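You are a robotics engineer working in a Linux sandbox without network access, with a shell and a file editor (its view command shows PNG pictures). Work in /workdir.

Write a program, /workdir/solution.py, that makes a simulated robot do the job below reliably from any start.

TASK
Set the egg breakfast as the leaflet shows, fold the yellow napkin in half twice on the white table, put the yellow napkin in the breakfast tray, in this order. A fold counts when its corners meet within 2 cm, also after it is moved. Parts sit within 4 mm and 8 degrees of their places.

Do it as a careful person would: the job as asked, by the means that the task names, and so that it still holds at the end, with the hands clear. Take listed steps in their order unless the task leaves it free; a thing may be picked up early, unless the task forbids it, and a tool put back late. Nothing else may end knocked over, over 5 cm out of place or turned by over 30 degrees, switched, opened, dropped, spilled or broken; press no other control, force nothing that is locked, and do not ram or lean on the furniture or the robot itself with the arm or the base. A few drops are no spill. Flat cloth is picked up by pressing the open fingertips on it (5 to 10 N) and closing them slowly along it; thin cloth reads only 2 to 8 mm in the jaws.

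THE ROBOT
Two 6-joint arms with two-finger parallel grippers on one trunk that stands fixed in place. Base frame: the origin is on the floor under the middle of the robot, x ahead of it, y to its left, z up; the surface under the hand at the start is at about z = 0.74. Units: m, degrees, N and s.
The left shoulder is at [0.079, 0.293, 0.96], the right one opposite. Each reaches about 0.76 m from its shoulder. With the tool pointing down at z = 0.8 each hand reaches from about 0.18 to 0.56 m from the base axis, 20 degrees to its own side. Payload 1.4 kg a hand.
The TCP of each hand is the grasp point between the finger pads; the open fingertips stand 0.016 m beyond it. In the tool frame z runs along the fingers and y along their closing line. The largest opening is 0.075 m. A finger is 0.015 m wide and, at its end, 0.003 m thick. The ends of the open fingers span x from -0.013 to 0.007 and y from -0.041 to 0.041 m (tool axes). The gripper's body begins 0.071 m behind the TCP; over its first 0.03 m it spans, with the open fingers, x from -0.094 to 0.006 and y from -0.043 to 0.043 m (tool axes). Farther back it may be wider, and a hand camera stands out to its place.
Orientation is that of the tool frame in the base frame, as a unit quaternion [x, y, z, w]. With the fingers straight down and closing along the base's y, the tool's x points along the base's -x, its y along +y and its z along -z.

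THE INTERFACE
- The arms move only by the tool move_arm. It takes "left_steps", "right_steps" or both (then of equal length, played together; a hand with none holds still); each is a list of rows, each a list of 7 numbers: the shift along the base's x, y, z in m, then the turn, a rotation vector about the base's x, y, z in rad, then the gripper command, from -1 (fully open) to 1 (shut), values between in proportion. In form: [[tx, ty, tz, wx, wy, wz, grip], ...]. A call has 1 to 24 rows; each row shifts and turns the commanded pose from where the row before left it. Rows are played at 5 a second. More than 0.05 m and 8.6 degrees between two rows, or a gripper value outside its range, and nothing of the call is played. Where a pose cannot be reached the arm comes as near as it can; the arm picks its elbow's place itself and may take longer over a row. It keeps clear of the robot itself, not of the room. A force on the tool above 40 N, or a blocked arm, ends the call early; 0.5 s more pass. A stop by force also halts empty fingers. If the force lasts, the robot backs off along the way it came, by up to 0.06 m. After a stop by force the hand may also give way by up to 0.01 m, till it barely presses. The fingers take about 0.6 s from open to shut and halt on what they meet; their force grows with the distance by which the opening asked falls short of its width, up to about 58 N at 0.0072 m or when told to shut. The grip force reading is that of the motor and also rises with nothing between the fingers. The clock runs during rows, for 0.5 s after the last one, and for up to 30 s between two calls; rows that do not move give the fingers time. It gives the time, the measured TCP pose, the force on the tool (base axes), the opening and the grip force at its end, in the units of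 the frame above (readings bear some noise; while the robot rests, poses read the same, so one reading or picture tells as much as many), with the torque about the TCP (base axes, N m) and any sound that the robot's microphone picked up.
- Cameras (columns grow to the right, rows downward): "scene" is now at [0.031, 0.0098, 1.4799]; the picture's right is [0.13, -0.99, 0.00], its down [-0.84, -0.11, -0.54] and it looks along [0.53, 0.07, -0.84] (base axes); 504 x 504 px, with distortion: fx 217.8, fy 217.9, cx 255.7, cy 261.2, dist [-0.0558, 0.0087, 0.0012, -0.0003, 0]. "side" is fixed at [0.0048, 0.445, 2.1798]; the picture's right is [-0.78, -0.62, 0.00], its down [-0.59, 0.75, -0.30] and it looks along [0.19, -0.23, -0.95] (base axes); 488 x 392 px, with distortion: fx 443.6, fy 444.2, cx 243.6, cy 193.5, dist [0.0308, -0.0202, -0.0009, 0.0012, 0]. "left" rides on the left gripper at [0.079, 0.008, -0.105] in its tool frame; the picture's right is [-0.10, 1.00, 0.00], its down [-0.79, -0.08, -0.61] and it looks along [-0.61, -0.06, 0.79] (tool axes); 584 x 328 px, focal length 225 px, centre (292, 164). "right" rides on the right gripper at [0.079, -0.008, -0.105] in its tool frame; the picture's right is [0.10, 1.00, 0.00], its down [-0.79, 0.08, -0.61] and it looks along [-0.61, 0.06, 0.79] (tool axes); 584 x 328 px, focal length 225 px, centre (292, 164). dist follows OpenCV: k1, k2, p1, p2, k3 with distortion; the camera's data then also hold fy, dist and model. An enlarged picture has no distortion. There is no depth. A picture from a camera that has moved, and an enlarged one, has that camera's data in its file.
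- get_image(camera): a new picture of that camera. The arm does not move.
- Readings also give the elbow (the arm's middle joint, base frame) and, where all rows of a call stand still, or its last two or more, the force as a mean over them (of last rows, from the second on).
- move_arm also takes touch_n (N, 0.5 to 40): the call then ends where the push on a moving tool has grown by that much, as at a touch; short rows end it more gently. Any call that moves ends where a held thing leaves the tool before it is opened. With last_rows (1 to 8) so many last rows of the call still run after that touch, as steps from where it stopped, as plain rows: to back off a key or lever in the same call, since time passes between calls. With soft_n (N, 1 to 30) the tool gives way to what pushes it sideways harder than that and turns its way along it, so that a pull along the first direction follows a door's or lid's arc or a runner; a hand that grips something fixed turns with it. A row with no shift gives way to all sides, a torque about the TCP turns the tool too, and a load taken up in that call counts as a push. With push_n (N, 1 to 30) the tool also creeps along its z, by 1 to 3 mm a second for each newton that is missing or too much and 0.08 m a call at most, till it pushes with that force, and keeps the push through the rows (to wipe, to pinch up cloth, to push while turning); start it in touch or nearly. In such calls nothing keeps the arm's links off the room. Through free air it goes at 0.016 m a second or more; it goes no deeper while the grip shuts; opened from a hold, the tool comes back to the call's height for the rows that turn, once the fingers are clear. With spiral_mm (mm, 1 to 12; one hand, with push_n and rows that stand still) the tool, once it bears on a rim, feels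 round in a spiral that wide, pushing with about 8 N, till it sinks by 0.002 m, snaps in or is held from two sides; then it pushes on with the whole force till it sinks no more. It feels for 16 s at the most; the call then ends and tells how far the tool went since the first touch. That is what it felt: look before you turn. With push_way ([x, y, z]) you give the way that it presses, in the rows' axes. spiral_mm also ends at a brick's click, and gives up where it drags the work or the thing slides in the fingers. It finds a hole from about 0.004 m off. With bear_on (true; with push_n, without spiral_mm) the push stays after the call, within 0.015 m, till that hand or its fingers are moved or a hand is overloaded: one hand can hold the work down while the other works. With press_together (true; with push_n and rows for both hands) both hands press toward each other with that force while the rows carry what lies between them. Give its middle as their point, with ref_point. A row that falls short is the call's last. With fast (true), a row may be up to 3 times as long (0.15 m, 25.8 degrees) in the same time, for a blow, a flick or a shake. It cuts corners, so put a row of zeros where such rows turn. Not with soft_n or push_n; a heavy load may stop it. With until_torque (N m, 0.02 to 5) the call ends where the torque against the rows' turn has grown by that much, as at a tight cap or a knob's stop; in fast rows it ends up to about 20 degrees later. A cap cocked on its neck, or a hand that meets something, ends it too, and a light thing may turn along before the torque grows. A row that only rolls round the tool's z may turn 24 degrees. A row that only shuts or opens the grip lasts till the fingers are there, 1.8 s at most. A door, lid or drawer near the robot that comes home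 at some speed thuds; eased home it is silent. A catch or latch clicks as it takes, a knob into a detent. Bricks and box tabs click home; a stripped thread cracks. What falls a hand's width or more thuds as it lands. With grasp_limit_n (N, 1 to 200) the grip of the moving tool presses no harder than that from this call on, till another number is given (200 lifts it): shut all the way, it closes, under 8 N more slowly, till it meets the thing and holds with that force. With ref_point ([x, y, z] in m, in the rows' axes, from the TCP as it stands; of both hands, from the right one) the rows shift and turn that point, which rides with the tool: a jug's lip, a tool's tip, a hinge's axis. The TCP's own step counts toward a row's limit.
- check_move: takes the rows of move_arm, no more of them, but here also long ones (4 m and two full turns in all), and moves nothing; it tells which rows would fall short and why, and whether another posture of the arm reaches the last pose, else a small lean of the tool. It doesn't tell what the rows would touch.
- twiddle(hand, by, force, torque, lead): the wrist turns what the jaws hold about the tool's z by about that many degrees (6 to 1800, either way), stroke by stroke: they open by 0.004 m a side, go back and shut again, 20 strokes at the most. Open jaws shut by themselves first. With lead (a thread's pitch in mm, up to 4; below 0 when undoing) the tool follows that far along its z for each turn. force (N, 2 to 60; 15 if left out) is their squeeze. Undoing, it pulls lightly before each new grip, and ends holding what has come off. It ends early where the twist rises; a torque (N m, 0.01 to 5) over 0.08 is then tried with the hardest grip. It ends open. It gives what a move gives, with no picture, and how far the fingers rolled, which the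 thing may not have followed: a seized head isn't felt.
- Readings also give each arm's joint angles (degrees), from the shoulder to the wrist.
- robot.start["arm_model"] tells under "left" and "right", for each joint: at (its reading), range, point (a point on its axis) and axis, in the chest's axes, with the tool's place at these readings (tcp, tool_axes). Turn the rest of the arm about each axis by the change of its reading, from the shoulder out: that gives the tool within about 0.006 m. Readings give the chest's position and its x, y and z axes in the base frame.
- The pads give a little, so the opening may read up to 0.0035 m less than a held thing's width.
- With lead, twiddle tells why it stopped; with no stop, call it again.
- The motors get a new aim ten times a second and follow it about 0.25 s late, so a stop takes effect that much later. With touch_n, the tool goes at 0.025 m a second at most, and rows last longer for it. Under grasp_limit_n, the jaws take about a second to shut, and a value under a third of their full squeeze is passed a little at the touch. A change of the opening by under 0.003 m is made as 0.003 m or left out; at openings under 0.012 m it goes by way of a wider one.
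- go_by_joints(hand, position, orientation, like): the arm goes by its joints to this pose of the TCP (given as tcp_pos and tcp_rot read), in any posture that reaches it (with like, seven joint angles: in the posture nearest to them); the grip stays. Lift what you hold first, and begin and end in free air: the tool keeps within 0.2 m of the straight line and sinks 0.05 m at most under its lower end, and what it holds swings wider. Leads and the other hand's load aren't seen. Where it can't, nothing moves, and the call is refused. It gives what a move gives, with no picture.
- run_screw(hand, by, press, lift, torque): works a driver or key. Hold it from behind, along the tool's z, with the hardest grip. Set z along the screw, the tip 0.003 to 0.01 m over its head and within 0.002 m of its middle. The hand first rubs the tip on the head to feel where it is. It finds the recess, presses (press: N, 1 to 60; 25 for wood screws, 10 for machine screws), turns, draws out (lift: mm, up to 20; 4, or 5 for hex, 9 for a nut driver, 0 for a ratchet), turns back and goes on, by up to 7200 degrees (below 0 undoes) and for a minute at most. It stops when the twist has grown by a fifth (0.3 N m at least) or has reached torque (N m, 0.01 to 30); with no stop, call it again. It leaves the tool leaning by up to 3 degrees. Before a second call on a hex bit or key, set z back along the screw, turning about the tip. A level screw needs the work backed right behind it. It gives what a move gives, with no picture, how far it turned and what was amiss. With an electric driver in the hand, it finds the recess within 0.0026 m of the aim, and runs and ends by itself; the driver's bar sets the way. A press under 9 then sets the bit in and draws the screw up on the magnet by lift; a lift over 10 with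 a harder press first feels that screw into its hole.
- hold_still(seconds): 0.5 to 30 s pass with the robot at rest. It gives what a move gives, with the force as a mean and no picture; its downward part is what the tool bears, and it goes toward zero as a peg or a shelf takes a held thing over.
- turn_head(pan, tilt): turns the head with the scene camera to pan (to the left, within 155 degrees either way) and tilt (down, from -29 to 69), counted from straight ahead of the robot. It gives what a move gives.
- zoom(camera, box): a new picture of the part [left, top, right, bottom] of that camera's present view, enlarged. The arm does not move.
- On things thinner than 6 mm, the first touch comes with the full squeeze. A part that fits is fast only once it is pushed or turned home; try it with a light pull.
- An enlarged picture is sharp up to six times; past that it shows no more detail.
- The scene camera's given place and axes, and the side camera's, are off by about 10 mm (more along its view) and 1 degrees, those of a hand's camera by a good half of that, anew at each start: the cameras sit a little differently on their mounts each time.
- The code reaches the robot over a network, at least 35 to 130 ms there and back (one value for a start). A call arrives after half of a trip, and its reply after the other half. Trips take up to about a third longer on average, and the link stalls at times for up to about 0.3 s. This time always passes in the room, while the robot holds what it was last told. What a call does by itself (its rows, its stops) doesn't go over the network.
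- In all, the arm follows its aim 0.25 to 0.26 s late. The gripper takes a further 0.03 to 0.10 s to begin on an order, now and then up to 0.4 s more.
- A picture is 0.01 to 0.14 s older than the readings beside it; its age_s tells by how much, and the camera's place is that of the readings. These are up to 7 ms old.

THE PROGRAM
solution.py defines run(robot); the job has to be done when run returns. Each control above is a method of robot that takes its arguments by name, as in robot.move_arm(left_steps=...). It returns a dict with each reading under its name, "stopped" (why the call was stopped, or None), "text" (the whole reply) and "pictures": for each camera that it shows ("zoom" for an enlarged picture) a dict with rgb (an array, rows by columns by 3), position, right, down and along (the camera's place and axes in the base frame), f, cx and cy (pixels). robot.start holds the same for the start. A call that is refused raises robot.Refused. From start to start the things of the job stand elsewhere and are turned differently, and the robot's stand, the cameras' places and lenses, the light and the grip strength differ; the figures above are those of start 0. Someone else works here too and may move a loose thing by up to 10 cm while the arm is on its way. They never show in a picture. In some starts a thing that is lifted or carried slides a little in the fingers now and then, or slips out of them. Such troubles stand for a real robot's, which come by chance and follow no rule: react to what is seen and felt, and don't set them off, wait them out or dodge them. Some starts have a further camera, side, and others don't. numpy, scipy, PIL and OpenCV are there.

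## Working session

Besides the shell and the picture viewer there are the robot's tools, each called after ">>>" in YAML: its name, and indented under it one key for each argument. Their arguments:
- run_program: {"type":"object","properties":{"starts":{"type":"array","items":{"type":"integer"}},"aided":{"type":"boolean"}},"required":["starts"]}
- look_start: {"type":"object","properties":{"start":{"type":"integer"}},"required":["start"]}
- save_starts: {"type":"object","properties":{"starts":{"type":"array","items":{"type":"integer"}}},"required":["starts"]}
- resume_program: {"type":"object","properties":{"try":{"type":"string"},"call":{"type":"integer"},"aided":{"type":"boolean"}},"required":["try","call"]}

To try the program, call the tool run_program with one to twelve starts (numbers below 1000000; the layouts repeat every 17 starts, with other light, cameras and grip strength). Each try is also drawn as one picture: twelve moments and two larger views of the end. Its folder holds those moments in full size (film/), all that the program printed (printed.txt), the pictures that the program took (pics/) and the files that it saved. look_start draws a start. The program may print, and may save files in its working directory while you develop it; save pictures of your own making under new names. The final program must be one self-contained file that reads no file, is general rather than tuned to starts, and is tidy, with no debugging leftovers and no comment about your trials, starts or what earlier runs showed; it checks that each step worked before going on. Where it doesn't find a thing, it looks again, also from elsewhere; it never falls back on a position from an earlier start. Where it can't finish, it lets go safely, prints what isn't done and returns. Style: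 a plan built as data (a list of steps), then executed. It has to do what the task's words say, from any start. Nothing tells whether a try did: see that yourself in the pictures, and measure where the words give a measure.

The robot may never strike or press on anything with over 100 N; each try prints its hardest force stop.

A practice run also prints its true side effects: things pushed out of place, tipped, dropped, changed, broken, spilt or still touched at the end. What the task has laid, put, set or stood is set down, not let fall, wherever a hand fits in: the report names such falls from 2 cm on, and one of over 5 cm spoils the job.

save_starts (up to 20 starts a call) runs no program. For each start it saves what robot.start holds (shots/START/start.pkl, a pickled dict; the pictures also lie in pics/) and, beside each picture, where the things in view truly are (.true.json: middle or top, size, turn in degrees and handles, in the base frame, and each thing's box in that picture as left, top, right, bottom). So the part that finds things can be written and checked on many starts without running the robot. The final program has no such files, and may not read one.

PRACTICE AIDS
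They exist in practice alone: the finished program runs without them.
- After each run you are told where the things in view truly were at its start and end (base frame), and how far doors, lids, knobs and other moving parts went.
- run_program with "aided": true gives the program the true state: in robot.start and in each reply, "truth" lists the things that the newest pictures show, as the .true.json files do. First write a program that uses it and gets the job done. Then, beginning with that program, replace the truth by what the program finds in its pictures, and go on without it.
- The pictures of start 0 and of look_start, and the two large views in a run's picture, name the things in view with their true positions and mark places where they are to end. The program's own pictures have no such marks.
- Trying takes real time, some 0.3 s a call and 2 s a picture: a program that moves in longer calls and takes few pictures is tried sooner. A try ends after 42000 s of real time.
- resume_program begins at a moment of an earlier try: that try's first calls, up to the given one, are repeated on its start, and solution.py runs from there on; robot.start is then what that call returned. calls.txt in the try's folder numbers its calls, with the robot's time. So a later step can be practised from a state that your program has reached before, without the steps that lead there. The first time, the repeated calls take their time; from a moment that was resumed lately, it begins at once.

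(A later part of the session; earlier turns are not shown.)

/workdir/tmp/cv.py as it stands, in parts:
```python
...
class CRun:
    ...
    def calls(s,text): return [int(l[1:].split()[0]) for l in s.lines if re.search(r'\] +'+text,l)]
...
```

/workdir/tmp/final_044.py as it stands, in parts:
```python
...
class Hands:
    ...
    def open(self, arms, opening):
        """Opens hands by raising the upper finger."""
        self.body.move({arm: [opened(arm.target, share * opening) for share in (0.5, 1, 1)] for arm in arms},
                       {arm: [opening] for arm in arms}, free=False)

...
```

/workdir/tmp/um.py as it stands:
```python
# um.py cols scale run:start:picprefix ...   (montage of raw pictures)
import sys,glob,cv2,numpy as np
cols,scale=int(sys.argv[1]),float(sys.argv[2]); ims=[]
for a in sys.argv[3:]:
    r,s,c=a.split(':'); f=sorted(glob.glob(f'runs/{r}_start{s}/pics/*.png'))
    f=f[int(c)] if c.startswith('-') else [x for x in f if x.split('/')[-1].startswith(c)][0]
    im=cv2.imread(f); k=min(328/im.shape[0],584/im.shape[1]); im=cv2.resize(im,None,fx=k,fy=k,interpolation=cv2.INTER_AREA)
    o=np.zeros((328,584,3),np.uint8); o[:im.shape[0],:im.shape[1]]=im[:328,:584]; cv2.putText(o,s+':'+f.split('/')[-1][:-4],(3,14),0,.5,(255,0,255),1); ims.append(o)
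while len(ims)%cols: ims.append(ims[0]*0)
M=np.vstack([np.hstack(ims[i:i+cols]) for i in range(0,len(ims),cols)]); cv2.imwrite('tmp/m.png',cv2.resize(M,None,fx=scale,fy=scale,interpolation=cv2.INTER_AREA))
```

View /workdir/runs/044_start379/film.png

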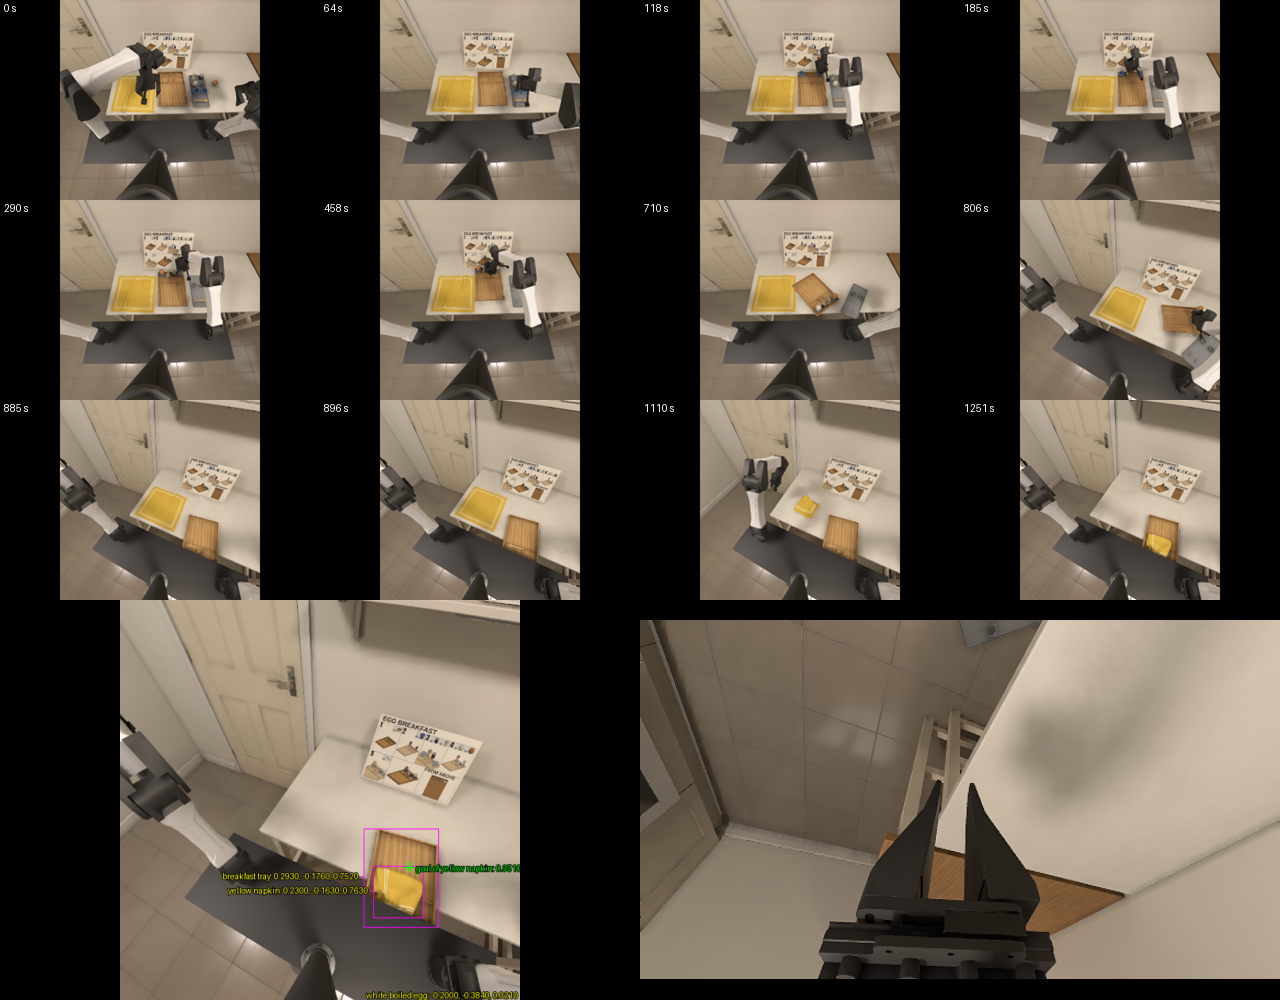

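```bash
cd /workdir; ls -la --time-style=full-iso runs/044_start*/film.png | awk '{print $7, $9}'
python3 - <<'E'
import glob
F=sorted(glob.glob('runs/044_start379/pics/*.png')); print(len(F)); print(' '.join(f.split('/')[-1][:-4].replace('_right','r').replace('_left','l').replace('_zoom','z').replace('_scene','s') for f in F))
L=[l.split() for l in open('runs/044_start379/calls.txt')]
print(' '.join(f"{l[0]}:{float(l[1]):.0f}{l[3][0]}" for l in L if l[0].isdigit() and 130<int(l[0])<520))
E
```

```text
00:00:00.000000000 runs/044_start368/film.png
00:00:00.000000000 runs/044_start369/film.png
00:00:00.000000000 runs/044_start370/film.png
00:00:00.000000000 runs/044_start371/film.png
00:00:00.000000000 runs/044_start372/film.png
00:00:00.000000000 runs/044_start373/film.png
00:00:00.000000000 runs/044_start374/film.png
00:00:00.000000000 runs/044_start375/film.png
00:00:00.000000000 runs/044_start376/film.png
00:00:00.000000000 runs/044_start377/film.png
00:00:00.000000000 runs/044_start378/film.png
00:00:00.000000000 runs/044_start379/film.png
278
000l 000r 000s 000_side 004z 005z 008r 010r 013r 019l 021l 024l 027z 028z 029z 033z 035z 038z 043r 044z 046r 047z 050r 051z 056r 057z 062z 064z 067z 072r 073z 075r 076z 078r 079z 084r 085z 090z 092z 095z 102z 103z 107z 109z 111z 115r 116z 118r 119z 122r 123z 126r 127z 129r 130z 135r 136z 140z 142z 145z 148r 149z 151r 153z 157r 158z 163z 165z 167z 172r 173z 175r 176z 180r 181z 185z 188z 191z 193z 196r 197z 199r 200z 205r 206z 208z 213z 215z 217z 220r 221z 223r 224z 229r 230z 234z 238z 243z 245z 248z 252z 253z 254z 255z 256z 260z 262z 264z 266z 268z 271r 272z 274r 275z 278r 279z 281r 282z 285r 286z 288r 289z 291r 292z 296r 297z 302z 303z 304z 309z 311z 313z 315z 317z 320r 321z 328z 329z 333z 338z 341z 342z 346z 349z 350z 353z 358z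 359z 360z 361z 362z 366z 368z 370z 372z 374z 383z 384z 385z 386z 387z 391z 393z 394z 395z 398z 401z 402z 407z 410z 411z 414z 417z 418z 419z 421z 422z 426z 428z 430z 432z 434z 444z 445z 446z 448s 449z 450z 452s 453z 454z 456s 457z 458z 459z 460z 463z 465z 467z 469z 471z 474r 475z 477r 478z 480r 481z 484r 485z 488r 489z 497z 498z 499z 501s 502z 503z 505s 506z 507z 509s 510z 511z 512z 513z 516z 518z 520z 522z 524z 532z 533z 534z 536s 537z 538z 540s 541z 542z 544s 545z 546z 547z 553z 560z 570l 576z 579z 587r 589z 592z 594l 595r 597l 598r 606z 608l 612l 614l 618l 620z 629z 636l 641z 644l 646l 653z 656l 660l 662l 669l 672z 683z 692l 701l 716z 718s 719z
131:227m 132:227g 133:227z 134:230m 135:233m 136:234m 137:234z 138:237m 139:238z 140:239m 141:239z 142:241m 143:245m 144:249m 145:249g 146:249z 147:251m 148:251g 149:251z 150:253m 151:255m 152:257m 153:257g 154:257z 155:261m 156:264m 157:264z 158:270m 159:272m 160:272z 161:275m 162:275z 163:277m 164:277z 165:279m 166:284m 167:284g 168:284z 169:286m 170:286g 171:286z 172:289m 173:290m 174:293m 175:293g 176:293z 177:298m 178:298z 179:303m 180:306m 181:308m 182:308z 183:310m 184:310z 185:312m 186:312z 187:313m 188:318m 189:318g 190:318z 191:320m 192:320g 193:320z 194:324m 195:325m 196:327m 197:328g 198:328z 199:329m 200:334m 201:337m 202:337z 203:343m 204:344m 205:344z 206:346m 207:351m 208:356m 209:357m 210:357z 211:360m 212:360z 213:362m 214:362z 215:364m 216:368m 217:372m 218:372z 219:372z 220:373z 221:375z 222:375z 223:390m 224:391m 225:391z 226:397m 227:397z 228:398m 229:398z 230:399m 231:400z 232:401m 233:401z 234:402m 235:406m 236:407g 237:407z 238:408m 239:409g 240:409z 241:410m 242:410g 243:411z 244:412m 245:412g 246:412z 247:416m 248:418m 249:418g 250:418z 251:420m 252:420g 253:420z 254:422m 255:422g 256:422z 257:426m 258:427m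 259:429m 260:429g 261:430z 262:431m 263:435m 264:438m 265:438z 266:438z 267:439z 268:452m 269:457m 270:458m 271:458z 272:464m 273:464z 274:465m 275:465z 276:467m 277:467z 278:468m 279:468z 280:474m 281:478m 282:478g 283:478z 284:481m 285:483m 286:485m 287:489m 288:493m 289:493z 290:494z 291:507m 292:508m 293:508z 294:512m 295:516m 296:519m 297:520m 298:520z 299:522m 300:527m 301:527z 302:527z 303:540m 304:542m 305:542z 306:543m 307:548m 308:549z 309:549z 310:560m 311:562m 312:562z 313:563m 314:567m 315:570m 316:570z 317:570z 318:574z 319:574z 320:574z 321:582m 322:585m 323:587m 324:587z 325:589m 326:589z 327:591m 328:591z 329:593m 330:594z 331:596m 332:596z 333:597m 334:603m 335:608m 336:610m 337:612m 338:614m 339:619m 340:619z 341:620z 342:620z 343:622z 344:622z 345:635m 346:637m 347:637z 348:642m 349:642z 350:642z 351:642z 352:655m 353:656m 354:656z 355:658m 356:662m 357:662z 358:662z 359:674m 360:677m 361:678m 362:678z 363:680m 364:685m 365:685z 366:686z 367:698m 368:700m 369:700z 370:701m 371:705m 372:705z 373:705z 374:710z 375:710z 376:710z 377:719m 378:722m 379:724m 380:724z 381:726m 382:726z 383:728m 384:728z 385:730m 386:730z 387:732m 388:732z 389:733m 390:737m 391:740m 392:743m 393:745m 394:746m 395:751m 396:754m 397:755z 398:755z 399:755z 400:758t 401:758g 402:758z 403:759z 404:762t 405:762g 406:762z 407:762z 408:766t 409:766g 410:766z 411:766z 412:768z 413:768z 414:782m 415:784m 416:784z 417:787m 418:787z 419:789m 420:789z 421:790m 422:791z 423:792m 424:792z 425:794m 426:798m 427:798g 428:798z 429:802m 430:802g 431:802z 432:804m 433:804g 434:804z 435:806m 436:806g 437:807z 438:810m 439:812m 440:812g 441:812z 442:816m 443:819m 444:821m 445:823m 446:825m 447:826m 448:830m 449:830z 450:830z 451:830z 452:833t 453:833g 454:833z 455:834z 456:836t 457:836g 458:836z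 459:837z 460:840t 461:840g 462:840z 463:841z 464:842z 465:842z 466:856m 467:857m 468:857z 469:861m 470:862z 471:863m 472:863z 473:865m 474:865z 475:866m 476:866z 477:868m 478:873m 479:877m 480:878m 481:881m 482:885m 483:886z 484:886z 485:886z 486:889t 487:889g 488:889z 489:889z 490:892t 491:892g 492:892z 493:893z 494:896t 495:896g 496:896z 497:896z 498:898z 499:901m 500:903m 501:906m 502:908m 503:912m 504:912z 505:919m 506:920m 507:923m 508:926m 509:928m 510:932m 511:932z 512:936m 513:937m 514:938m 515:940m 516:942m 517:944m 518:946m 519:947m
```

```bash
cd /workdir; cat src/p8_parts.py
```

```text
# ---------------------------------------------------------------- setting the parts

class Part(Thing):
    """A thing to be set, with the grip force that it bears, its seat and, if it rests on one, another part.

    It is `placed` while it rests in the seat, and `sits` if it does so properly.  `home` is a flat spot that it has left.
    """

    def __init__(self, name, shape, squeeze, seat, base=None):
        super().__init__(shape, None)
        self.name, self.squeeze, self.seat, self.base = name, squeeze, seat, base
        self.doubt, self.home, self.placed, self.sits, self.mistakes = None, None, False, False, []


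class Route:
    """The way into a seat.

    The soft arm cannot hit a snug ring or a slot, so the part's low edge is dipped in and drawn against the wall.
    Each stage has its number of rows, the part's lean towards that wall (degrees), how far the part stays back from it
    and above the seat (mm), the pull towards the wall and the push down (N).  Each try has its shift towards the wall,
    and the height above the seat at which the part counts as in (mm).
    """

    def __init__(self, stages, tries):
        self.stages, self.tries = stages, np.array(tries) * MM


RING = Route([(0, 8, 6, 13, 0, 0), (4, 8, 6, 2, 0, 0), (3, 8, 0, 2, 0, 0.5), (2, 8, 0, 2, 1.8, 0.5), (6, 0, 0, 0, 1.8, 0.5),
              (2, 0, 0, 0, 1, 1.5)], [(0, 2.6), (-2.5, 3.1), (2.5, 3.6), (-1, 4.1)])
BOWL = Route([(0, 0, 0, 11, 0, 0), (5, 0, 0, 0, 0, 0), (2, 0, 0, 0, 0, 2)], [(0, 3.5), (0, 6), (0, 8)])
SLOT = Route([(0, 0, 3, 14, 0, 0), (5, 0, 3, 2, 0, 0), (4, 0, -2, 1, 0.8, 0.2), (2, 0, -2, 1, 1.4, 0.5), (2, 0, 0, 0, 0.8, 1.2)],
             [(0, 3.4), (2.5, 3.6), (-2.5, 3.9), (1, 4.2)])


class Seat:
    """A place in the tray's frame, which covers a part up to the height `hidden`, and the route into it."""

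    def __init__(self, T, route, hidden=-1.0):
        self.pose, self.route, self.hidden = T, route, hidden


def hover(T):
    """The pose from which the hand looks at a thing, and goes straight to its grip at T."""
    return shifted(T, 25 * MM * Z - 35 * MM * T[:3, 2])


def tilts_by(angles, ways=6):
    """Rotation vectors that tip a thing by some angles to all sides, and the one that doesn't."""
    return np.array([0 * X] + [angle * DEG * level(2 * np.pi * k / ways) for angle in angles for k in range(ways)])


def apparent(shift, ray):
    """The length of a shift, with its part along a camera's ray counting less, as that is seen less well."""
    return norm(shift - 0.6 * (shift @ unit(ray)) * unit(ray))


class Setter:
    """Finds the parts, and sets them in the tray with the right hand."""

    def __init__(self, cell, parts):
        self.cell, self.body, self.belief, self.arm = cell, cell.body, cell.belief, cell.body.right
        self.parts, self.views = parts, []
        self.origin = self.anchor = None
        cell.things += parts

    # ---- seeing from afar

    def veiled(self, picture, part=None):
        """The picture without what covers a part or, with no part, without the parts that don't sit in the tray."""
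        picture = picture.copy()
        for other in self.parts:
            if other.pose is not None and other is not part:
                if not other.sits if part is None else (norm(other.middle - picture.eye) < norm(part.middle - picture.eye) and
                                                        norm(other.middle[:2] - part.middle[:2]) > 0.015):
                    picture.block(other.surface, 1.5 * MM * picture.scale(other.middle))
        return picture

    def see_tray(self, arm, pictures, within):
        """Learns from pictures of the tray and of what sits in it, and corrects their poses by it."""
        load = [(Sunk(part.shape, part.seat.hidden), part.seat.pose) for part in self.parts if part.sits]
        fit = self.belief.see_tray(arm, [self.veiled(picture) for picture in pictures], within, load)
        if fit:
            for picture in pictures:
                picture.pose = self.belief.tray @ inv(fit.pose) @ picture.pose
            for part in self.parts:
                part.pose = self.belief.tray @ part.seat.pose if part.sits else part.pose
        return fit

    def overview(self):
        """The head's picture of the tray, with the arms out of the way."""
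        self.withdraw()
        self.cell.park(*self.body.arms)
        self.belief.loosen_tray(3 * MM)
        for _ in range(2):
            picture = self.cell.tray_picture(self.belief.tray)
            if self.see_tray(None, [picture], 12 * MM):
                return picture
            self.cell.find_tray()
        raise Trouble('the tray is not where it was')

    def survey(self):
        """Finds the tray and the loose parts anew, and looks farther afield for those not found."""
        tray, self.views = self.overview(), []
        for part in self.parts:
            part.pose, part.placed = part.pose if part.sits else None, part.sits
        for pictures in self.outlooks(tray):
            self.views += pictures
            if self.search(pictures):
                break

    def outlooks(self, tray):
        """Sets of pictures: the tray and the place to its right, the rest of the table, then views from the hand."""
        x, y = self.belief.tray[:2, 3]
        yield [tray, self.belief.look(None, box(x - 0.19, x + 0.2, y - 0.53, y - 0.11, TABLE, TABLE + 0.05))]
        yield [self.belief.look(None, box(0.2, 0.75, y + side, y + side + 0.45)) for side in (-0.85, -0.3, 0.08)]
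        for turn in (-25, 0, 30):
            R = pointing(turn * DEG, 35 * DEG)
            self.cell.travel({self.arm: pose(self.arm.base * [1, 1, 0] + 0.42 * level(turn * DEG) + (SAFE + 0.06) * Z, R)})
            yield [self.belief.look(self.arm)]

    def view_of(self, part):
        """The picture from afar that shows a part best."""
        return max(self.views, key=lambda p: p.shows(p.project(part.surface)).mean() ** 4 * p.scale(part.middle))

    def search(self, pictures):
        """Looks all over the pictures for the parts that are lost, clearest first.  Tells whether all are found."""
        lost, finds = [part for part in self.parts if part.pose is None], []
        nearest = self.belief.tray[0, 3] - TRAY.HALF[1] - 0.06
        for picture in pictures:
            white = self.cell.whites['scene'] if picture is self.views[0] else picture.white()
            for shape in {part.shape for part in lost}:
                alike = [part for part in lost if part.shape is shape]
                fits = [appraise(picture, white, shape, self.belief.tray @ part.seat.pose, spread(3 * MM, 8 * DEG)) for part in alike]
                for fit in fits + scan(picture, white, shape, nearest):
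                    middle = apply(fit.pose, shape.middle)
                    mistakes = sum(norm(middle - place) < 0.025 for part in alike for place in part.mistakes)
                    finds.append((fit.score * 0.7 ** mistakes, middle, fit.pose, alike))
        for score, middle, T, alike in sorted(finds, key=first, reverse=True):
            part = next((part for part in alike if part.pose is None), None)
            if part and score > 0.28 and all(other.pose is None or other.distance(middle) > 4 * MM for other in self.parts):
                part.pose, part.doubt = T, None
        return all(part.pose is not None for part in lost)

    # ---- seeing from the hand

    def close_up(self, points, margin):
        """An enlarged picture from the hand that holds the points with a margin."""
        return self.belief.look(self.arm, lattice(points[::5], box(*[-margin, margin] * 3)))

    def inspect(self, part):
        """Finds a part that was seen from afar again, in the stance that both cameras bear out."""
        picture = self.veiled(self.close_up(part.surface, 22 * MM), part)
        scene, shape, middle = self.view_of(part), part.shape, part.middle
        guesses = [part.pose] + [held_at(middle, T[:3, :3], shape.middle) for T in shape.stances() if shape is not SPOON]
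        afar = [Fit(shape, [scene], T, resting_doubt(shape, T, 5 * MM), 4 * MM, middle) for T in guesses]
        afar = afar[:2] + sorted(afar[2:], key=lambda fit: -fit.support)[:4 if isinstance(shape, Egg) else 2]
        wide = spread(np.array([8, 8, 5]) * MM, 0.5 * DEG)
        near = [seek(picture, shape, fit.pose, fit.covariance + wide, middle, 26 * MM) for fit in afar]
        scores = [0.5 * a.support + b.support - (a.strain + b.strain) / 300 + 0.06 * upright(b.pose) for a, b in zip(afar, near)]
        fit = near[int(np.argmax(scores))]
        if isinstance(shape, Shaker) and not upright(fit.pose) and shape.capped(picture, fit.pose) < 0:
            fit = Fit(shape, [picture], shape.reversed(fit.pose), fit.covariance + wide / 9, 3 * MM, middle)
        if fit.support < 0.35 or fit.count < 25:
            part.mistakes.append(middle)
            raise Trouble(f'the {part.name} is not where it was seen')
        part.pose, part.doubt = fit.pose, fit.covariance

    def follow(self, part):
        """Fits a resting part anew, after the hand has moved."""
        shape = Sunk(part.shape, part.seat.hidden) if part.placed else part.shape
        picture = self.veiled(self.close_up(part.surface, 14 * MM), part)
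        across = unit(np.cross(part.middle - picture.eye, Z))
        ways = across, unit(np.cross(across, part.middle - picture.eye))
        fit = likelier(lambda reach: seek(picture, shape, part.pose, part.doubt + spread(reach / 2, 0.4 * DEG),
                                          part.middle, reach, ways), 5 * MM, 16 * MM)
        if fit.support < 0.3:
            raise Trouble(f'the {part.name} is not where it should be')
        part.pose, part.doubt = fit.pose, fit.covariance

    def seat_view(self, part):
        """A close-up of a part and its seat's surroundings, and the correction that the tray gives to its pose."""
        floor = box(-0.022, 0.022, -0.022, 0.022) + self.site(part) * [1, 1, 0]
        whole, picture = self.belief.look(self.arm), self.close_up(np.vstack([part.surface, floor.repeat(5, 0)]), 12 * MM)
        before = picture.pose
        for within in (10 * MM, 30 * MM):
            if self.see_tray(self.arm, [whole, picture], within):
                return self.veiled(picture, part), picture.pose @ inv(before)
            self.belief.loosen_tray(5 * MM)
        raise Trouble('the tray is not where it was')

    def sight(self, part):
        """Sees how the part lies in the fingers, where it may have slid, and where that puts it over the tray."""
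        arm, shape = self.arm, part.shape
        if not self.holds(part):
            raise Trouble(f'the {part.name} has slipped out')
        tool, part.pose = arm.pose, arm.pose @ arm.load.pose
        picture, correction = self.seat_view(part)
        tool = correction @ tool
        pad, axis = apply(tool, 9 * MM * Z), tool[:3, 1]
        across = unit(np.cross(axis, pad - picture.eye))
        frame = np.c_[across, axis, np.cross(across, axis)]

        def fitted(slid):
            doubt = spread(np.array([1.5, 0.6, 1]) * MM, 0.6 * DEG, frame)
            if not slid:
                return Fit(shape, [picture], tool @ self.anchor, doubt, 4 * MM, pad)
            swing = 0 if isinstance(shape, Egg) else 7 * DEG
            doubt = doubt + spread(np.array([3, 0, 1.5]) * MM, [DEG, swing, DEG], frame) + spread(shape.width / 6 * Z, 0)
            turns = np.unique(np.arange(-2, 3) * 1.7 * swing)[:, None] * axis
            return seek(picture, shape, tool @ self.anchor, doubt, pad, 0.4 * shape.width + 2 * MM, frame.T[::2], turns)

        fit = likelier(fitted, False, True)
        if fit.support < 0.2:
            raise Trouble(f'the {part.name} does not show in the fingers')
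        arm.load.pose, part.pose = inv(tool) @ fit.pose, fit.pose
        if norm(fit.x * [1, 1, 1, 0.04, 0.04, 0.04]) > 3.5 * MM:
            self.anchor = arm.load.pose

    def check(self, part):
        """Sees how a part has come to rest in its seat: from the hand and, unless a ring holds it, from the head."""
        part.pose, part.placed = self.belief.tray @ part.seat.pose, True
        pictures, tray = [self.seat_view(part)[0]], self.belief.tray
        if part.seat.route is not RING:
            pictures.append(self.veiled(self.overview(), part))
            pictures[0].pose = self.belief.tray @ inv(tray) @ pictures[0].pose
        part.sits = self.judge(part, pictures) < (0.88 if part.seat.route is RING else 0.75)

    def judge(self, part, pictures):
        """Fits a part in its seat, and tells how much of the leeway of 4 mm and 8 degrees it clearly takes up."""
        shape, seat, T = part.shape, part.seat, self.belief.tray @ part.seat.pose
        doubt, pivot, turns = spread(np.array([2.5, 2.5, 2]) * MM, np.array([8, 2, 3]) * DEG, T), shape.middle, tilts_by([])
        if seat.route is BOWL:
            doubt, pivot, turns = spread(0.6 * MM, 15 * DEG), shape.BALL, tilts_by([11, 23, 36])
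        elif seat.route is RING:
            doubt, pivot, turns = spread(2 * MM, 8 * DEG), 0 * X, tilts_by([11, 25])
        seen, pivot = Sunk(shape, seat.hidden), apply(T, pivot)

        def fitted(askew):
            starts = [seek(picture, seen, T, doubt, pivot, 3 * np.sqrt(doubt[0, 0]), turns=turns).x
                      for picture in pictures] if askew else [np.zeros(6)]
            return max((Fit(seen, pictures, T, doubt, 2.5 * MM, pivot, x) for x in starts), key=lambda fit: fit.support)

        fit = likelier(fitted, False, True)
        if fit.support < 0.22:
            raise Trouble(f'the {part.name} has not stayed where it was put')
        part.pose, part.doubt = fit.pose, fit.covariance
        shift = max(apparent(part.middle - apply(T, shape.middle), part.middle - picture.eye) for picture in pictures)
        tilt = norm(between(part.pose[:3, shape.AXIS], T[:3, shape.AXIS]))
        return max(shift / (4 * MM), tilt / (8 * DEG)) - max(0, 0.7 - fit.support)

    def holds(self, part):
        return -5 * MM < self.arm.gap - part.shape.width < 3 * MM

    # ---- planning

    def site(self, part):
        return (self.belief.tray @ part.seat.pose)[:3, 3]

    def opening(self, part):
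        return part.shape.width + 14 * MM

    def wall(self, part, place):
        """The way to the wall that guides a part: a ring's near side, or the slot's side towards the tray's bed."""
        return -self.belief.tray[:3, 1] if part.seat.route is SLOT else unit((self.arm.base - place) * [1, 1, 0])

    def staged(self, part, place, stage):
        """The motion that takes a part from a place to a stage of its route there, and the force at that stage."""
        _, lean, back, height, pull, push = stage
        way = self.wall(part, place)
        x = np.r_[(height * Z - back * way) * MM, lean * DEG * np.cross(Z, way)]
        return nudge(x, place + 0.4 * part.shape.width * way), pull * way - push * Z

    def rating(self, part, U, place, seating, bound=np.inf):
        """The cost of the tool's pose U for a part at a place, where it may be about to be seated."""
        arm = self.arm
        if U[2, 2] > -0.3 or arm.margin(U) < 1.5 * DEG:
            return np.inf
        poses = [U, hover(U)] + ([self.staged(part, place, part.seat.route.stages[1])[0] @ U] if seating else [])
        margin, q = min(map(arm.margin, poses + [shifted(U, 0.03 * Z)])), arm.inverse(U)
        cost = (max(0, 12 * DEG - margin) / (4 * DEG)) ** 2 + (max(0, 22 * MM - arm.slack(U)) / (5 * MM)) ** 2
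        cost += (q[4] / (40 * DEG)) ** 2 + (q[5] / (70 * DEG)) ** 2
        if margin < 1.5 * DEG or cost > bound:
            return np.inf
        cups = [other for other in self.parts if other.shape is CUP and other.sits and norm(other.middle[:2] - place[:2]) < 0.022]
        centres, radii = arm.spheres(U, part.shape.width)
        room = min([self.cell.clearance(arm, P, self.opening(part), [part] + cups, part.shape is SPOON, loaded=False)
                    for P in poses + [blend(U, poses[1], 0.3)]] + [arm.guard(P) - 5 * MM for P in poses] +
                   [3 * (cup.distance(centres) - radii).min() for cup in cups])
        return cost + (max(0, 9 * MM - room) / (2.5 * MM)) ** 2 + 20 * max(0, -room / MM) if room > -4 * MM else np.inf

    def reach(self, part, hold, turns, seating):
        """The cost and the best pose of the tool that has this hold on a part in one of some poses."""
        best = np.inf, None
        for T, cost in turns:
            if cost < best[0]:
                cost += self.rating(part, T @ hold, T[:3, 3], seating, best[0] - cost)
                best = min(best, (cost, T @ hold), key=first)
        return best

    def seatings(self, part):
        return part.shape.turns(self.belief.tray @ part.seat.pose, part.seat.route is not RING)

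    def ways(self, part, turns, seating=False, only=None):
        """For each hold, what reach gives, with the hold's own cost shared between picking and placing."""
        ways = []
        for k, (hold, own) in enumerate(part.shape.holds()):
            cost, U = self.reach(part, hold, turns, seating) if only is None or only[k][1] is not None else (np.inf, None)
            ways.append((cost + own / 2, U, seating))
        return ways

    def stops(self, part):
        """Poses in which a part can be left for a while on a free, flat spot: upright ones first."""
        base, shape = self.arm.base, part.shape
        bed = lattice([-0.045 * X, 0.045 * X], [-0.04 * Y, 0.04 * Y]) + TRAY.BED
        spots = [spot for spot in [*apply(self.belief.tray, bed), *(other.home for other in self.parts if other.home is not None)]
                 if all(other is part or other.pose is None or other.distance(spot + 0.02 * Z) > 0.04 for other in self.parts)]
        spots = sorted(spots, key=lambda spot: abs(norm((spot - base)[:2]) - 0.35))[:3]
        standing = [pose(spot) for spot in spots if shape in (CUP, SALT, PEPPER)]
        return standing + [shifted(shape.lying(heading(spot - base) + turn * DEG), spot) for turn in (0, -50, 50, -95, 95) for spot in spots]

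    def plan(self, part, direct):
        """The tool's poses for picking and placing a part, and whether that is in its seat.

        A part that can't be brought to its seat in one grip is first put down elsewhere, turned a better way.
        """
        def cheapest(picks, ends):
            return min(((a[0] + b[0], a[1]) + b[1:] for a, b in zip(picks, ends)), key=first)

        picks, ends = self.ways(part, part.shape.turns(part.pose, False)), direct
        for stop in self.stops(part):
            if cheapest(picks, ends)[0] < 45:
                break
            later = 15 + cheapest(self.ways(part, part.shape.turns(stop, False), only=ends), ends)[0]
            if later < cheapest(picks, ends)[0]:
                places = self.ways(part, part.shape.turns(stop, True))
                ends = [min(end, (cost + later, U, False), key=first) for end, (cost, U, _) in zip(ends, places)]
        if cheapest(picks, ends)[0] == np.inf:
            raise Trouble(f'there is no way to grip the {part.name}')
        return cheapest(picks, ends)[1:]

    # ---- doing

    def pick(self, part):
        """Takes a part, and returns the tool's pose for placing it and whether that is in its seat."""
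        arm, body, direct = self.arm, self.body, self.ways(part, self.seatings(part), True)
        grip = pose(part.middle + 0.03 * Z, pointing(heading(part.middle - arm.base), 25 * DEG))
        with suppress(Trouble):
            grip = self.plan(part, direct)[0]
        for k in range(3):
            above = hover(grip)
            if norm(arm.target[:3, 3] - above[:3, 3]) > 0.025 or norm(rotvec(above @ inv(arm.target))) > 25 * DEG:
                self.withdraw()
                self.cell.travel({arm: self.raised(above, 0.03)}, {arm: self.opening(part)})
                body.move({arm: arm.line(above, 0.09)}, rest=1)
            elif k:
                break
            (self.inspect if part.doubt is None else self.follow)(part)
            grip, *end = self.plan(part, direct)
        spot = apply(inv(grip) @ part.pose, part.shape.waist)
        path = arm.line(hover(grip), 0.08) + arm.line(blend(grip, hover(grip), 0.2), 0.07, hover(grip))
        body.move({arm: path}, {arm: [self.opening(part)]}, rest=1)
        for k in range(4):
            self.follow(part)
            grip = held_at(apply(part.pose, part.shape.waist), self.square(part, grip), spot)
            if k == 3 or norm(grip[:3, 3] - arm.pose[:3, 3]) < (1.8 + 0.6 * k) * MM:
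                break
            body.adjust(arm, grip, free=part.shape is not SPOON)
        held, self.origin = inv(arm.pose) @ part.pose, (arm.pose, part.surface[:, 2].min())
        body.grip(arm, 0, 2, grasp_limit_n=part.squeeze)
        if not self.holds(part):
            raise Trouble(f'the {part.name} is not in the fingers')
        self.anchor = shifted(held, -apply(held, part.shape.waist)[1] * Y)
        if part.home is None and part.seat.route is RING and upright(part.pose):
            part.home = part.pose[:3, 3]
        arm.load, part.placed = Thing(part.shape, self.anchor), False
        return end

    def square(self, part, T):
        """The tool's rotation, corrected so that the closing line lies across the part's axis."""
        axis = part.pose[:3, part.shape.AXIS]
        return rot(between(T[:3, 1], unit(T[:3, 1] - (T[:3, 1] @ axis) * axis))) @ T[:3, :3]

    def raised(self, T, by):
        """A pose that much higher, drawn back as far as it takes to stay in reach."""
        back = unit((self.arm.base - T[:3, 3]) * [1, 1, 0])
        options = [shifted(T, by * Z + step * back) for step in np.arange(0, 0.05, 0.01)]
        return next((U for U in options if self.arm.margin(U) > 2 * DEG), T)

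    def withdraw(self):
        """Lifts the hand clear of the things if it is down among them."""
        arm = self.arm
        if arm.target[2, 3] < SAFE - 0.03:
            self.body.move({arm: arm.line(self.raised(arm.target, SAFE - 0.02 - arm.target[2, 3]), 0.1)})

    def carry(self, part, T):
        """Carries the part to the tool pose T, no higher than it takes to pass all else."""
        arm, routes = self.arm, []
        for height in (0.05, 0.07, 0.09, 0.11, 0.13):
            lifts = [max(TABLE + height - apply(U, arm.load.surface)[:, 2].min(), least)
                     for U, least in ((arm.target, 0.025), (T, 0.008))]
            start, end = self.raised(arm.target, lifts[0]), self.raised(T, lifts[1])
            swing = [self.raised(U, max(0, min(start[2, 3], end[2, 3]) - U[2, 3])) for U in arm.sweep(end, 0.14, start=start)]
            room = min(min(self.cell.clearance(arm, U, part.shape.width, [part], litter=0.012), arm.guard(U) + 12 * MM) for U in swing)
            routes.append((room, arm.line(start, 0.07) + swing + arm.line(T, 0.08, end)))
            if room > 24 * MM:
                break
        self.body.move({arm: max(routes, key=first)[1]}, rest=1)

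    def seated(self, part, aim):
        """The tool's pose that takes the part from where it was just seen to an aim."""
        shift, turn = part.shape.miss(part.pose, self.belief.tray @ aim)
        return nudge(np.r_[shift, turn], apply(part.pose, part.shape.waist * (part.shape is SPOON))) @ self.arm.pose

    def bring(self, part, T):
        """Carries the part over its seat, where the tool is to have the pose T, and returns the part's aim."""
        goal, _ = min(self.seatings(part), key=lambda way: norm(part.shape.miss(T @ self.arm.load.pose, way[0])[1]) / DEG + way[1] / 10)
        aim = inv(self.belief.tray) @ goal
        self.carry(part, shifted(self.staged(part, self.site(part), part.seat.route.stages[0])[0] @ T, 11 * MM * Z))
        self.sight(part)
        return aim

    def insert(self, part, aim, bias):
        """Lines the part up while the hand's camera watches it and the seat, then takes it along the seat's route.

        The route is shifted towards the guiding wall by the bias.  Returns how far the part has stayed above the aim.
        """
        arm, stages, site = self.arm, part.seat.route.stages, self.site(part)
        start, _ = self.staged(part, site, stages[0])
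        for k in range(4):
            self.body.adjust(arm, start @ self.seated(part, aim))
            self.sight(part)
            miss = motion(start @ self.seated(part, aim) @ inv(arm.pose), part.pose[:3, 3])
            if norm(miss[:3] * [1, 1, 0.5]) < (3 + 0.5 * k) * MM and norm(miss[3:]) < 3 * DEG:
                break
        home, path, pushes = shifted(self.seated(part, aim), bias * self.wall(part, site)), [arm.pose], [np.zeros(3)]
        for stage in stages[1:]:
            (offset, push), shares = self.staged(part, self.site(part), stage), np.arange(1, stage[0] + 1) / stage[0]
            path += [blend(path[-1], offset @ home, share) for share in shares]
            pushes += [pushes[-1] + share * (push - pushes[-1]) for share in shares]
        arm.goal, seen = arm.q, inv(arm.pose) @ part.pose
        self.body.move({arm: path[1:]}, pushes=pushes[1:], free=False)
        self.belief.loosen_tray(1.5 * MM)
        return -part.shape.miss(arm.pose @ seen, self.belief.tray @ aim)[0][2]

    def place(self, part, T):
        """Puts the part in its seat, lets go and looks at the result."""
        arm, aim = self.arm, self.bring(part, T)
        if self.rating(part, self.seated(part, aim), self.site(part), True) == np.inf:
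            _, T = self.reach(part, inv(arm.load.pose), self.seatings(part), True)
            if T is None:
                raise Trouble(f'the {part.name} lies badly in the fingers')
            aim = self.bring(part, T)
        for bias, height in part.seat.route.tries:
            if self.insert(part, aim, bias) < height:
                self.let_go()
                return self.check(part)
            self.body.adjust(arm, shifted(arm.pose, 20 * MM * Z), free=False)
            self.sight(part)
        raise Trouble(f'the {part.name} does not go into its place')

    def lay(self, part, T):
        """Puts the part down on a flat spot, with the tool at T."""
        self.carry(part, shifted(T, 12 * MM * Z))
        self.body.adjust(self.arm, T, speed=0.02, free=False)
        self.let_go()
        part.pose = None

    def let_go(self):
        """Eases off the arm, opens the fingers and draws back."""
        arm = self.arm
        arm.goal, arm.way = arm.q, np.zeros(6)
        self.body.move({arm: [arm.pose] * 4}, {arm: np.linspace(arm.gap, arm.gap + 11 * MM, 5)[[0, 1, 2, 4]]}, free=False)
        arm.load, arm.goal = None, arm.q
        up = shifted(arm.pose, 0.012 * Z)
        away = hover(arm.pose) if arm.margin(hover(arm.pose)) > 0 else self.raised(up, 0.02)
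        self.body.move({arm: arm.line(up, 0.04) + arm.line(away, 0.07, up)}, rest=1, free=False)

    def give_up(self, part):
        """Frees the hand after a trouble: what it still holds is put back where it was taken."""
        with suppress(Trouble):
            if self.arm.load and self.holds(part):
                T, floor = self.origin
                self.lay(part, shifted(T, (floor - apply(T, self.arm.load.surface)[:, 2].min()) * Z))
        if self.arm.opening == 0:
            self.let_go()
        part.pose, part.placed, part.sits = None, False, False

    def attempt(self, part):
        """Brings a part one grip nearer to its seat."""
        if part.pose is None:
            self.survey()
        if part.pose is None:
            raise Trouble(f'the {part.name} is not to be seen')
        T, seating = self.pick(part)
        (self.place if seating else self.lay)(part, T)

    def set(self, part):
        """Brings a part into its seat, whatever way it lies."""
        if part.base and not part.base.placed:
            raise Trouble(f'its {part.base.name} is missing')
        for _ in range(9):
            try:
                self.attempt(part)
            except Exception:
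                self.give_up(part)
            if part.sits:
                return
        raise Trouble(f'the {part.name} is not in its place')

    def review(self, limit):
        """Looks from the head whether the parts still sit within a share of their leeway; the eggs stand for their cups."""
        picture = self.overview()
        for part in self.parts:
            if part.sits and part.shape is not CUP:
                try:
                    part.sits = self.judge(part, [self.veiled(picture, part)]) < limit
                except Trouble:
                    self.give_up(part)

    def complete(self, limit):
        """Sets anew what is not in its place."""
        self.review(limit)
        for part in self.parts:
            if not part.sits and not any(other.base is part and other.placed for other in self.parts):
                with suppress(Trouble):
                    self.set(part)
        self.withdraw()
        self.cell.park(*self.body.arms)
        missing = [part.name for part in self.parts if not part.sits]
        if missing:
            raise Trouble('out of place: ' + ', '.join(missing))
```

```bash
cd /workdir; python3 tmp/um.py 4 0.7 $(for p in 243 248 252 253 256 260 262 264 266 268 271 272 275 279 281 282 286 289 292 296 297 302 303 304; do echo 044:379:$p; done)
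```

```text
(no output)
```

View /workdir/tmp/m.png

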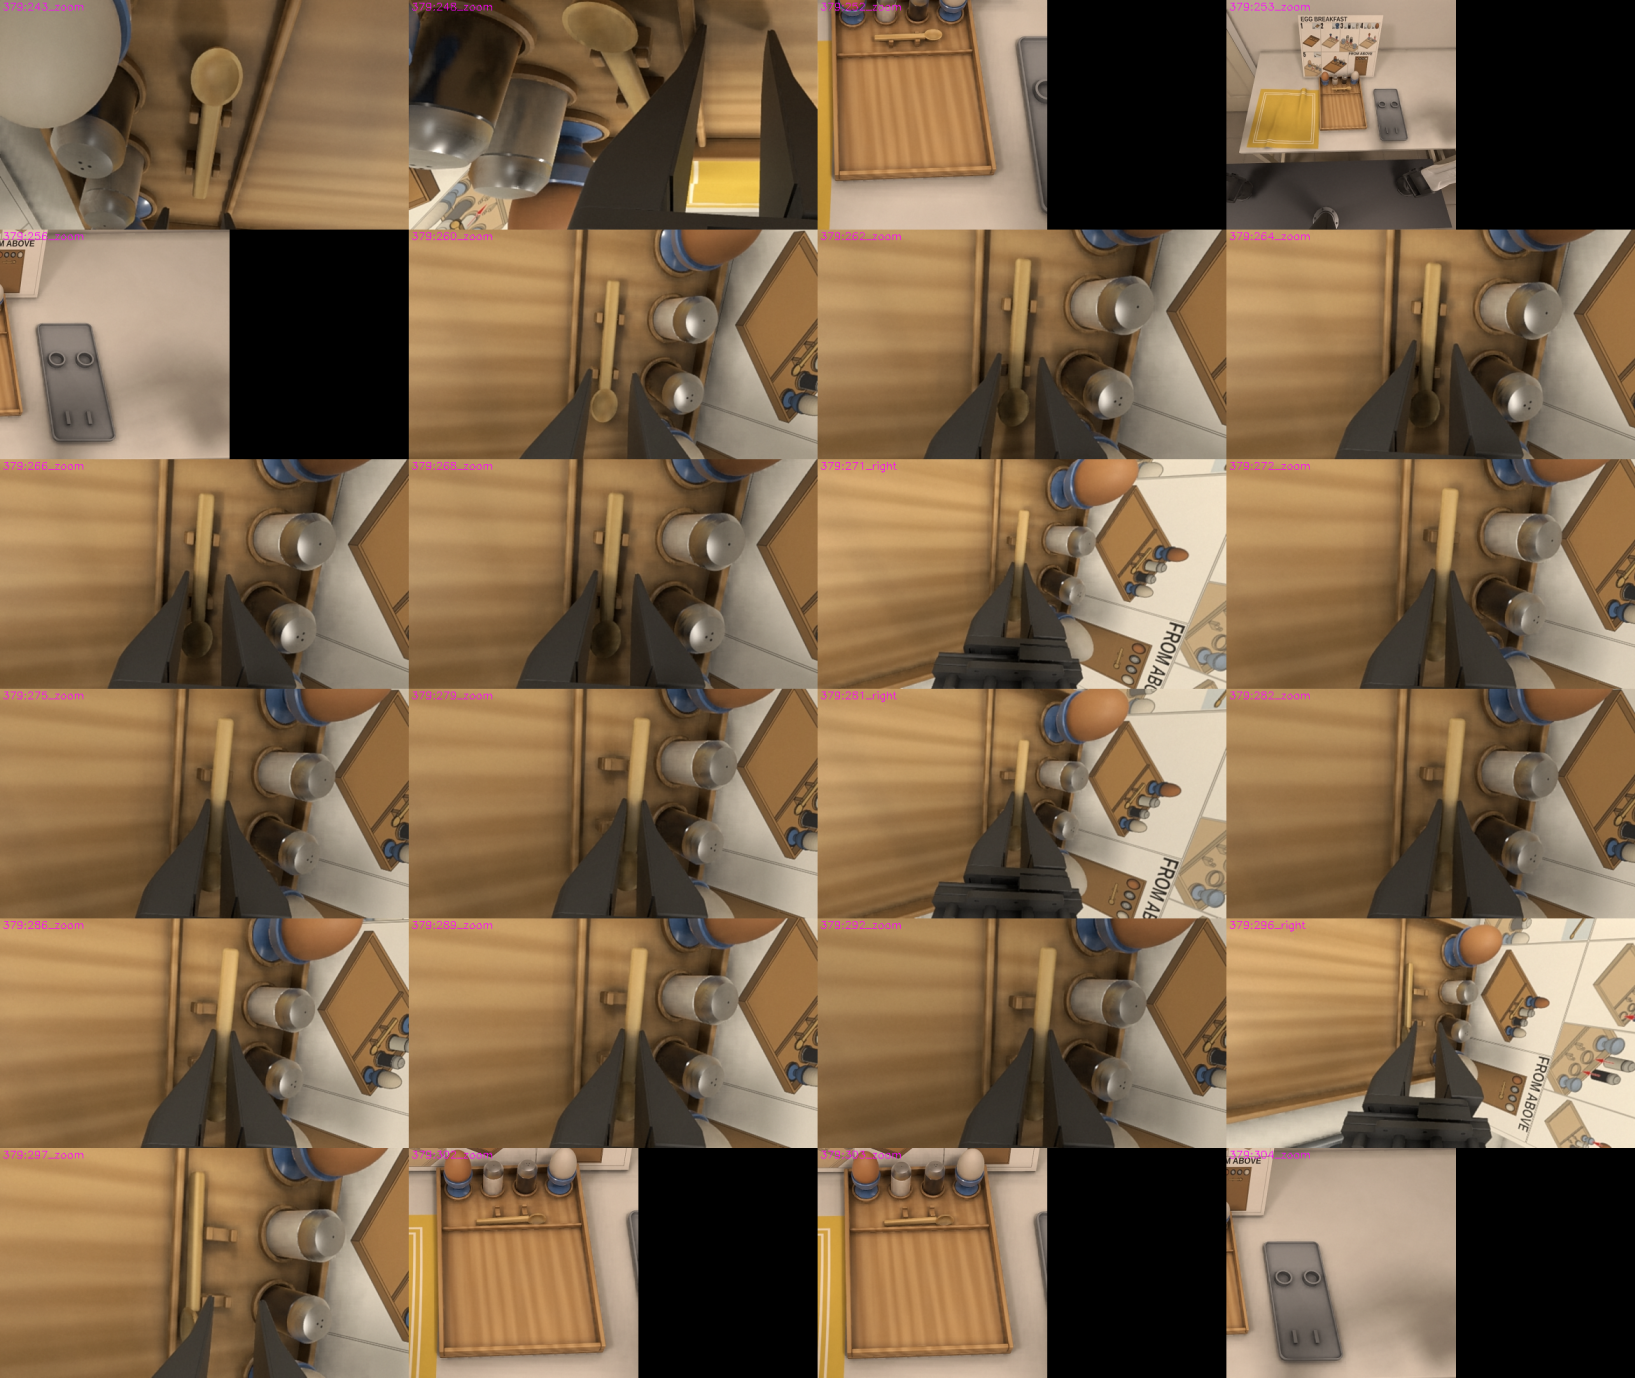

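```bash
cd /workdir; python3 tmp/um.py 4 0.7 $(for p in 206 208 213 215 217 220 221 223 224 229 230 234 238 243 245 248; do echo 044:379:$p; done); cp tmp/m.png tmp/m1.png; python3 tmp/um.py 5 0.56 $(for p in 309 311 313 315 317 320 321 328 329 333 338 341 346 349 353 358 359 366 368 370 372 374 383 384 386 391 393 398 401 407 410 414 417 418 421 426 430 434 444 449; do echo 044:379:$p; done)
```

```text
(no output)
```

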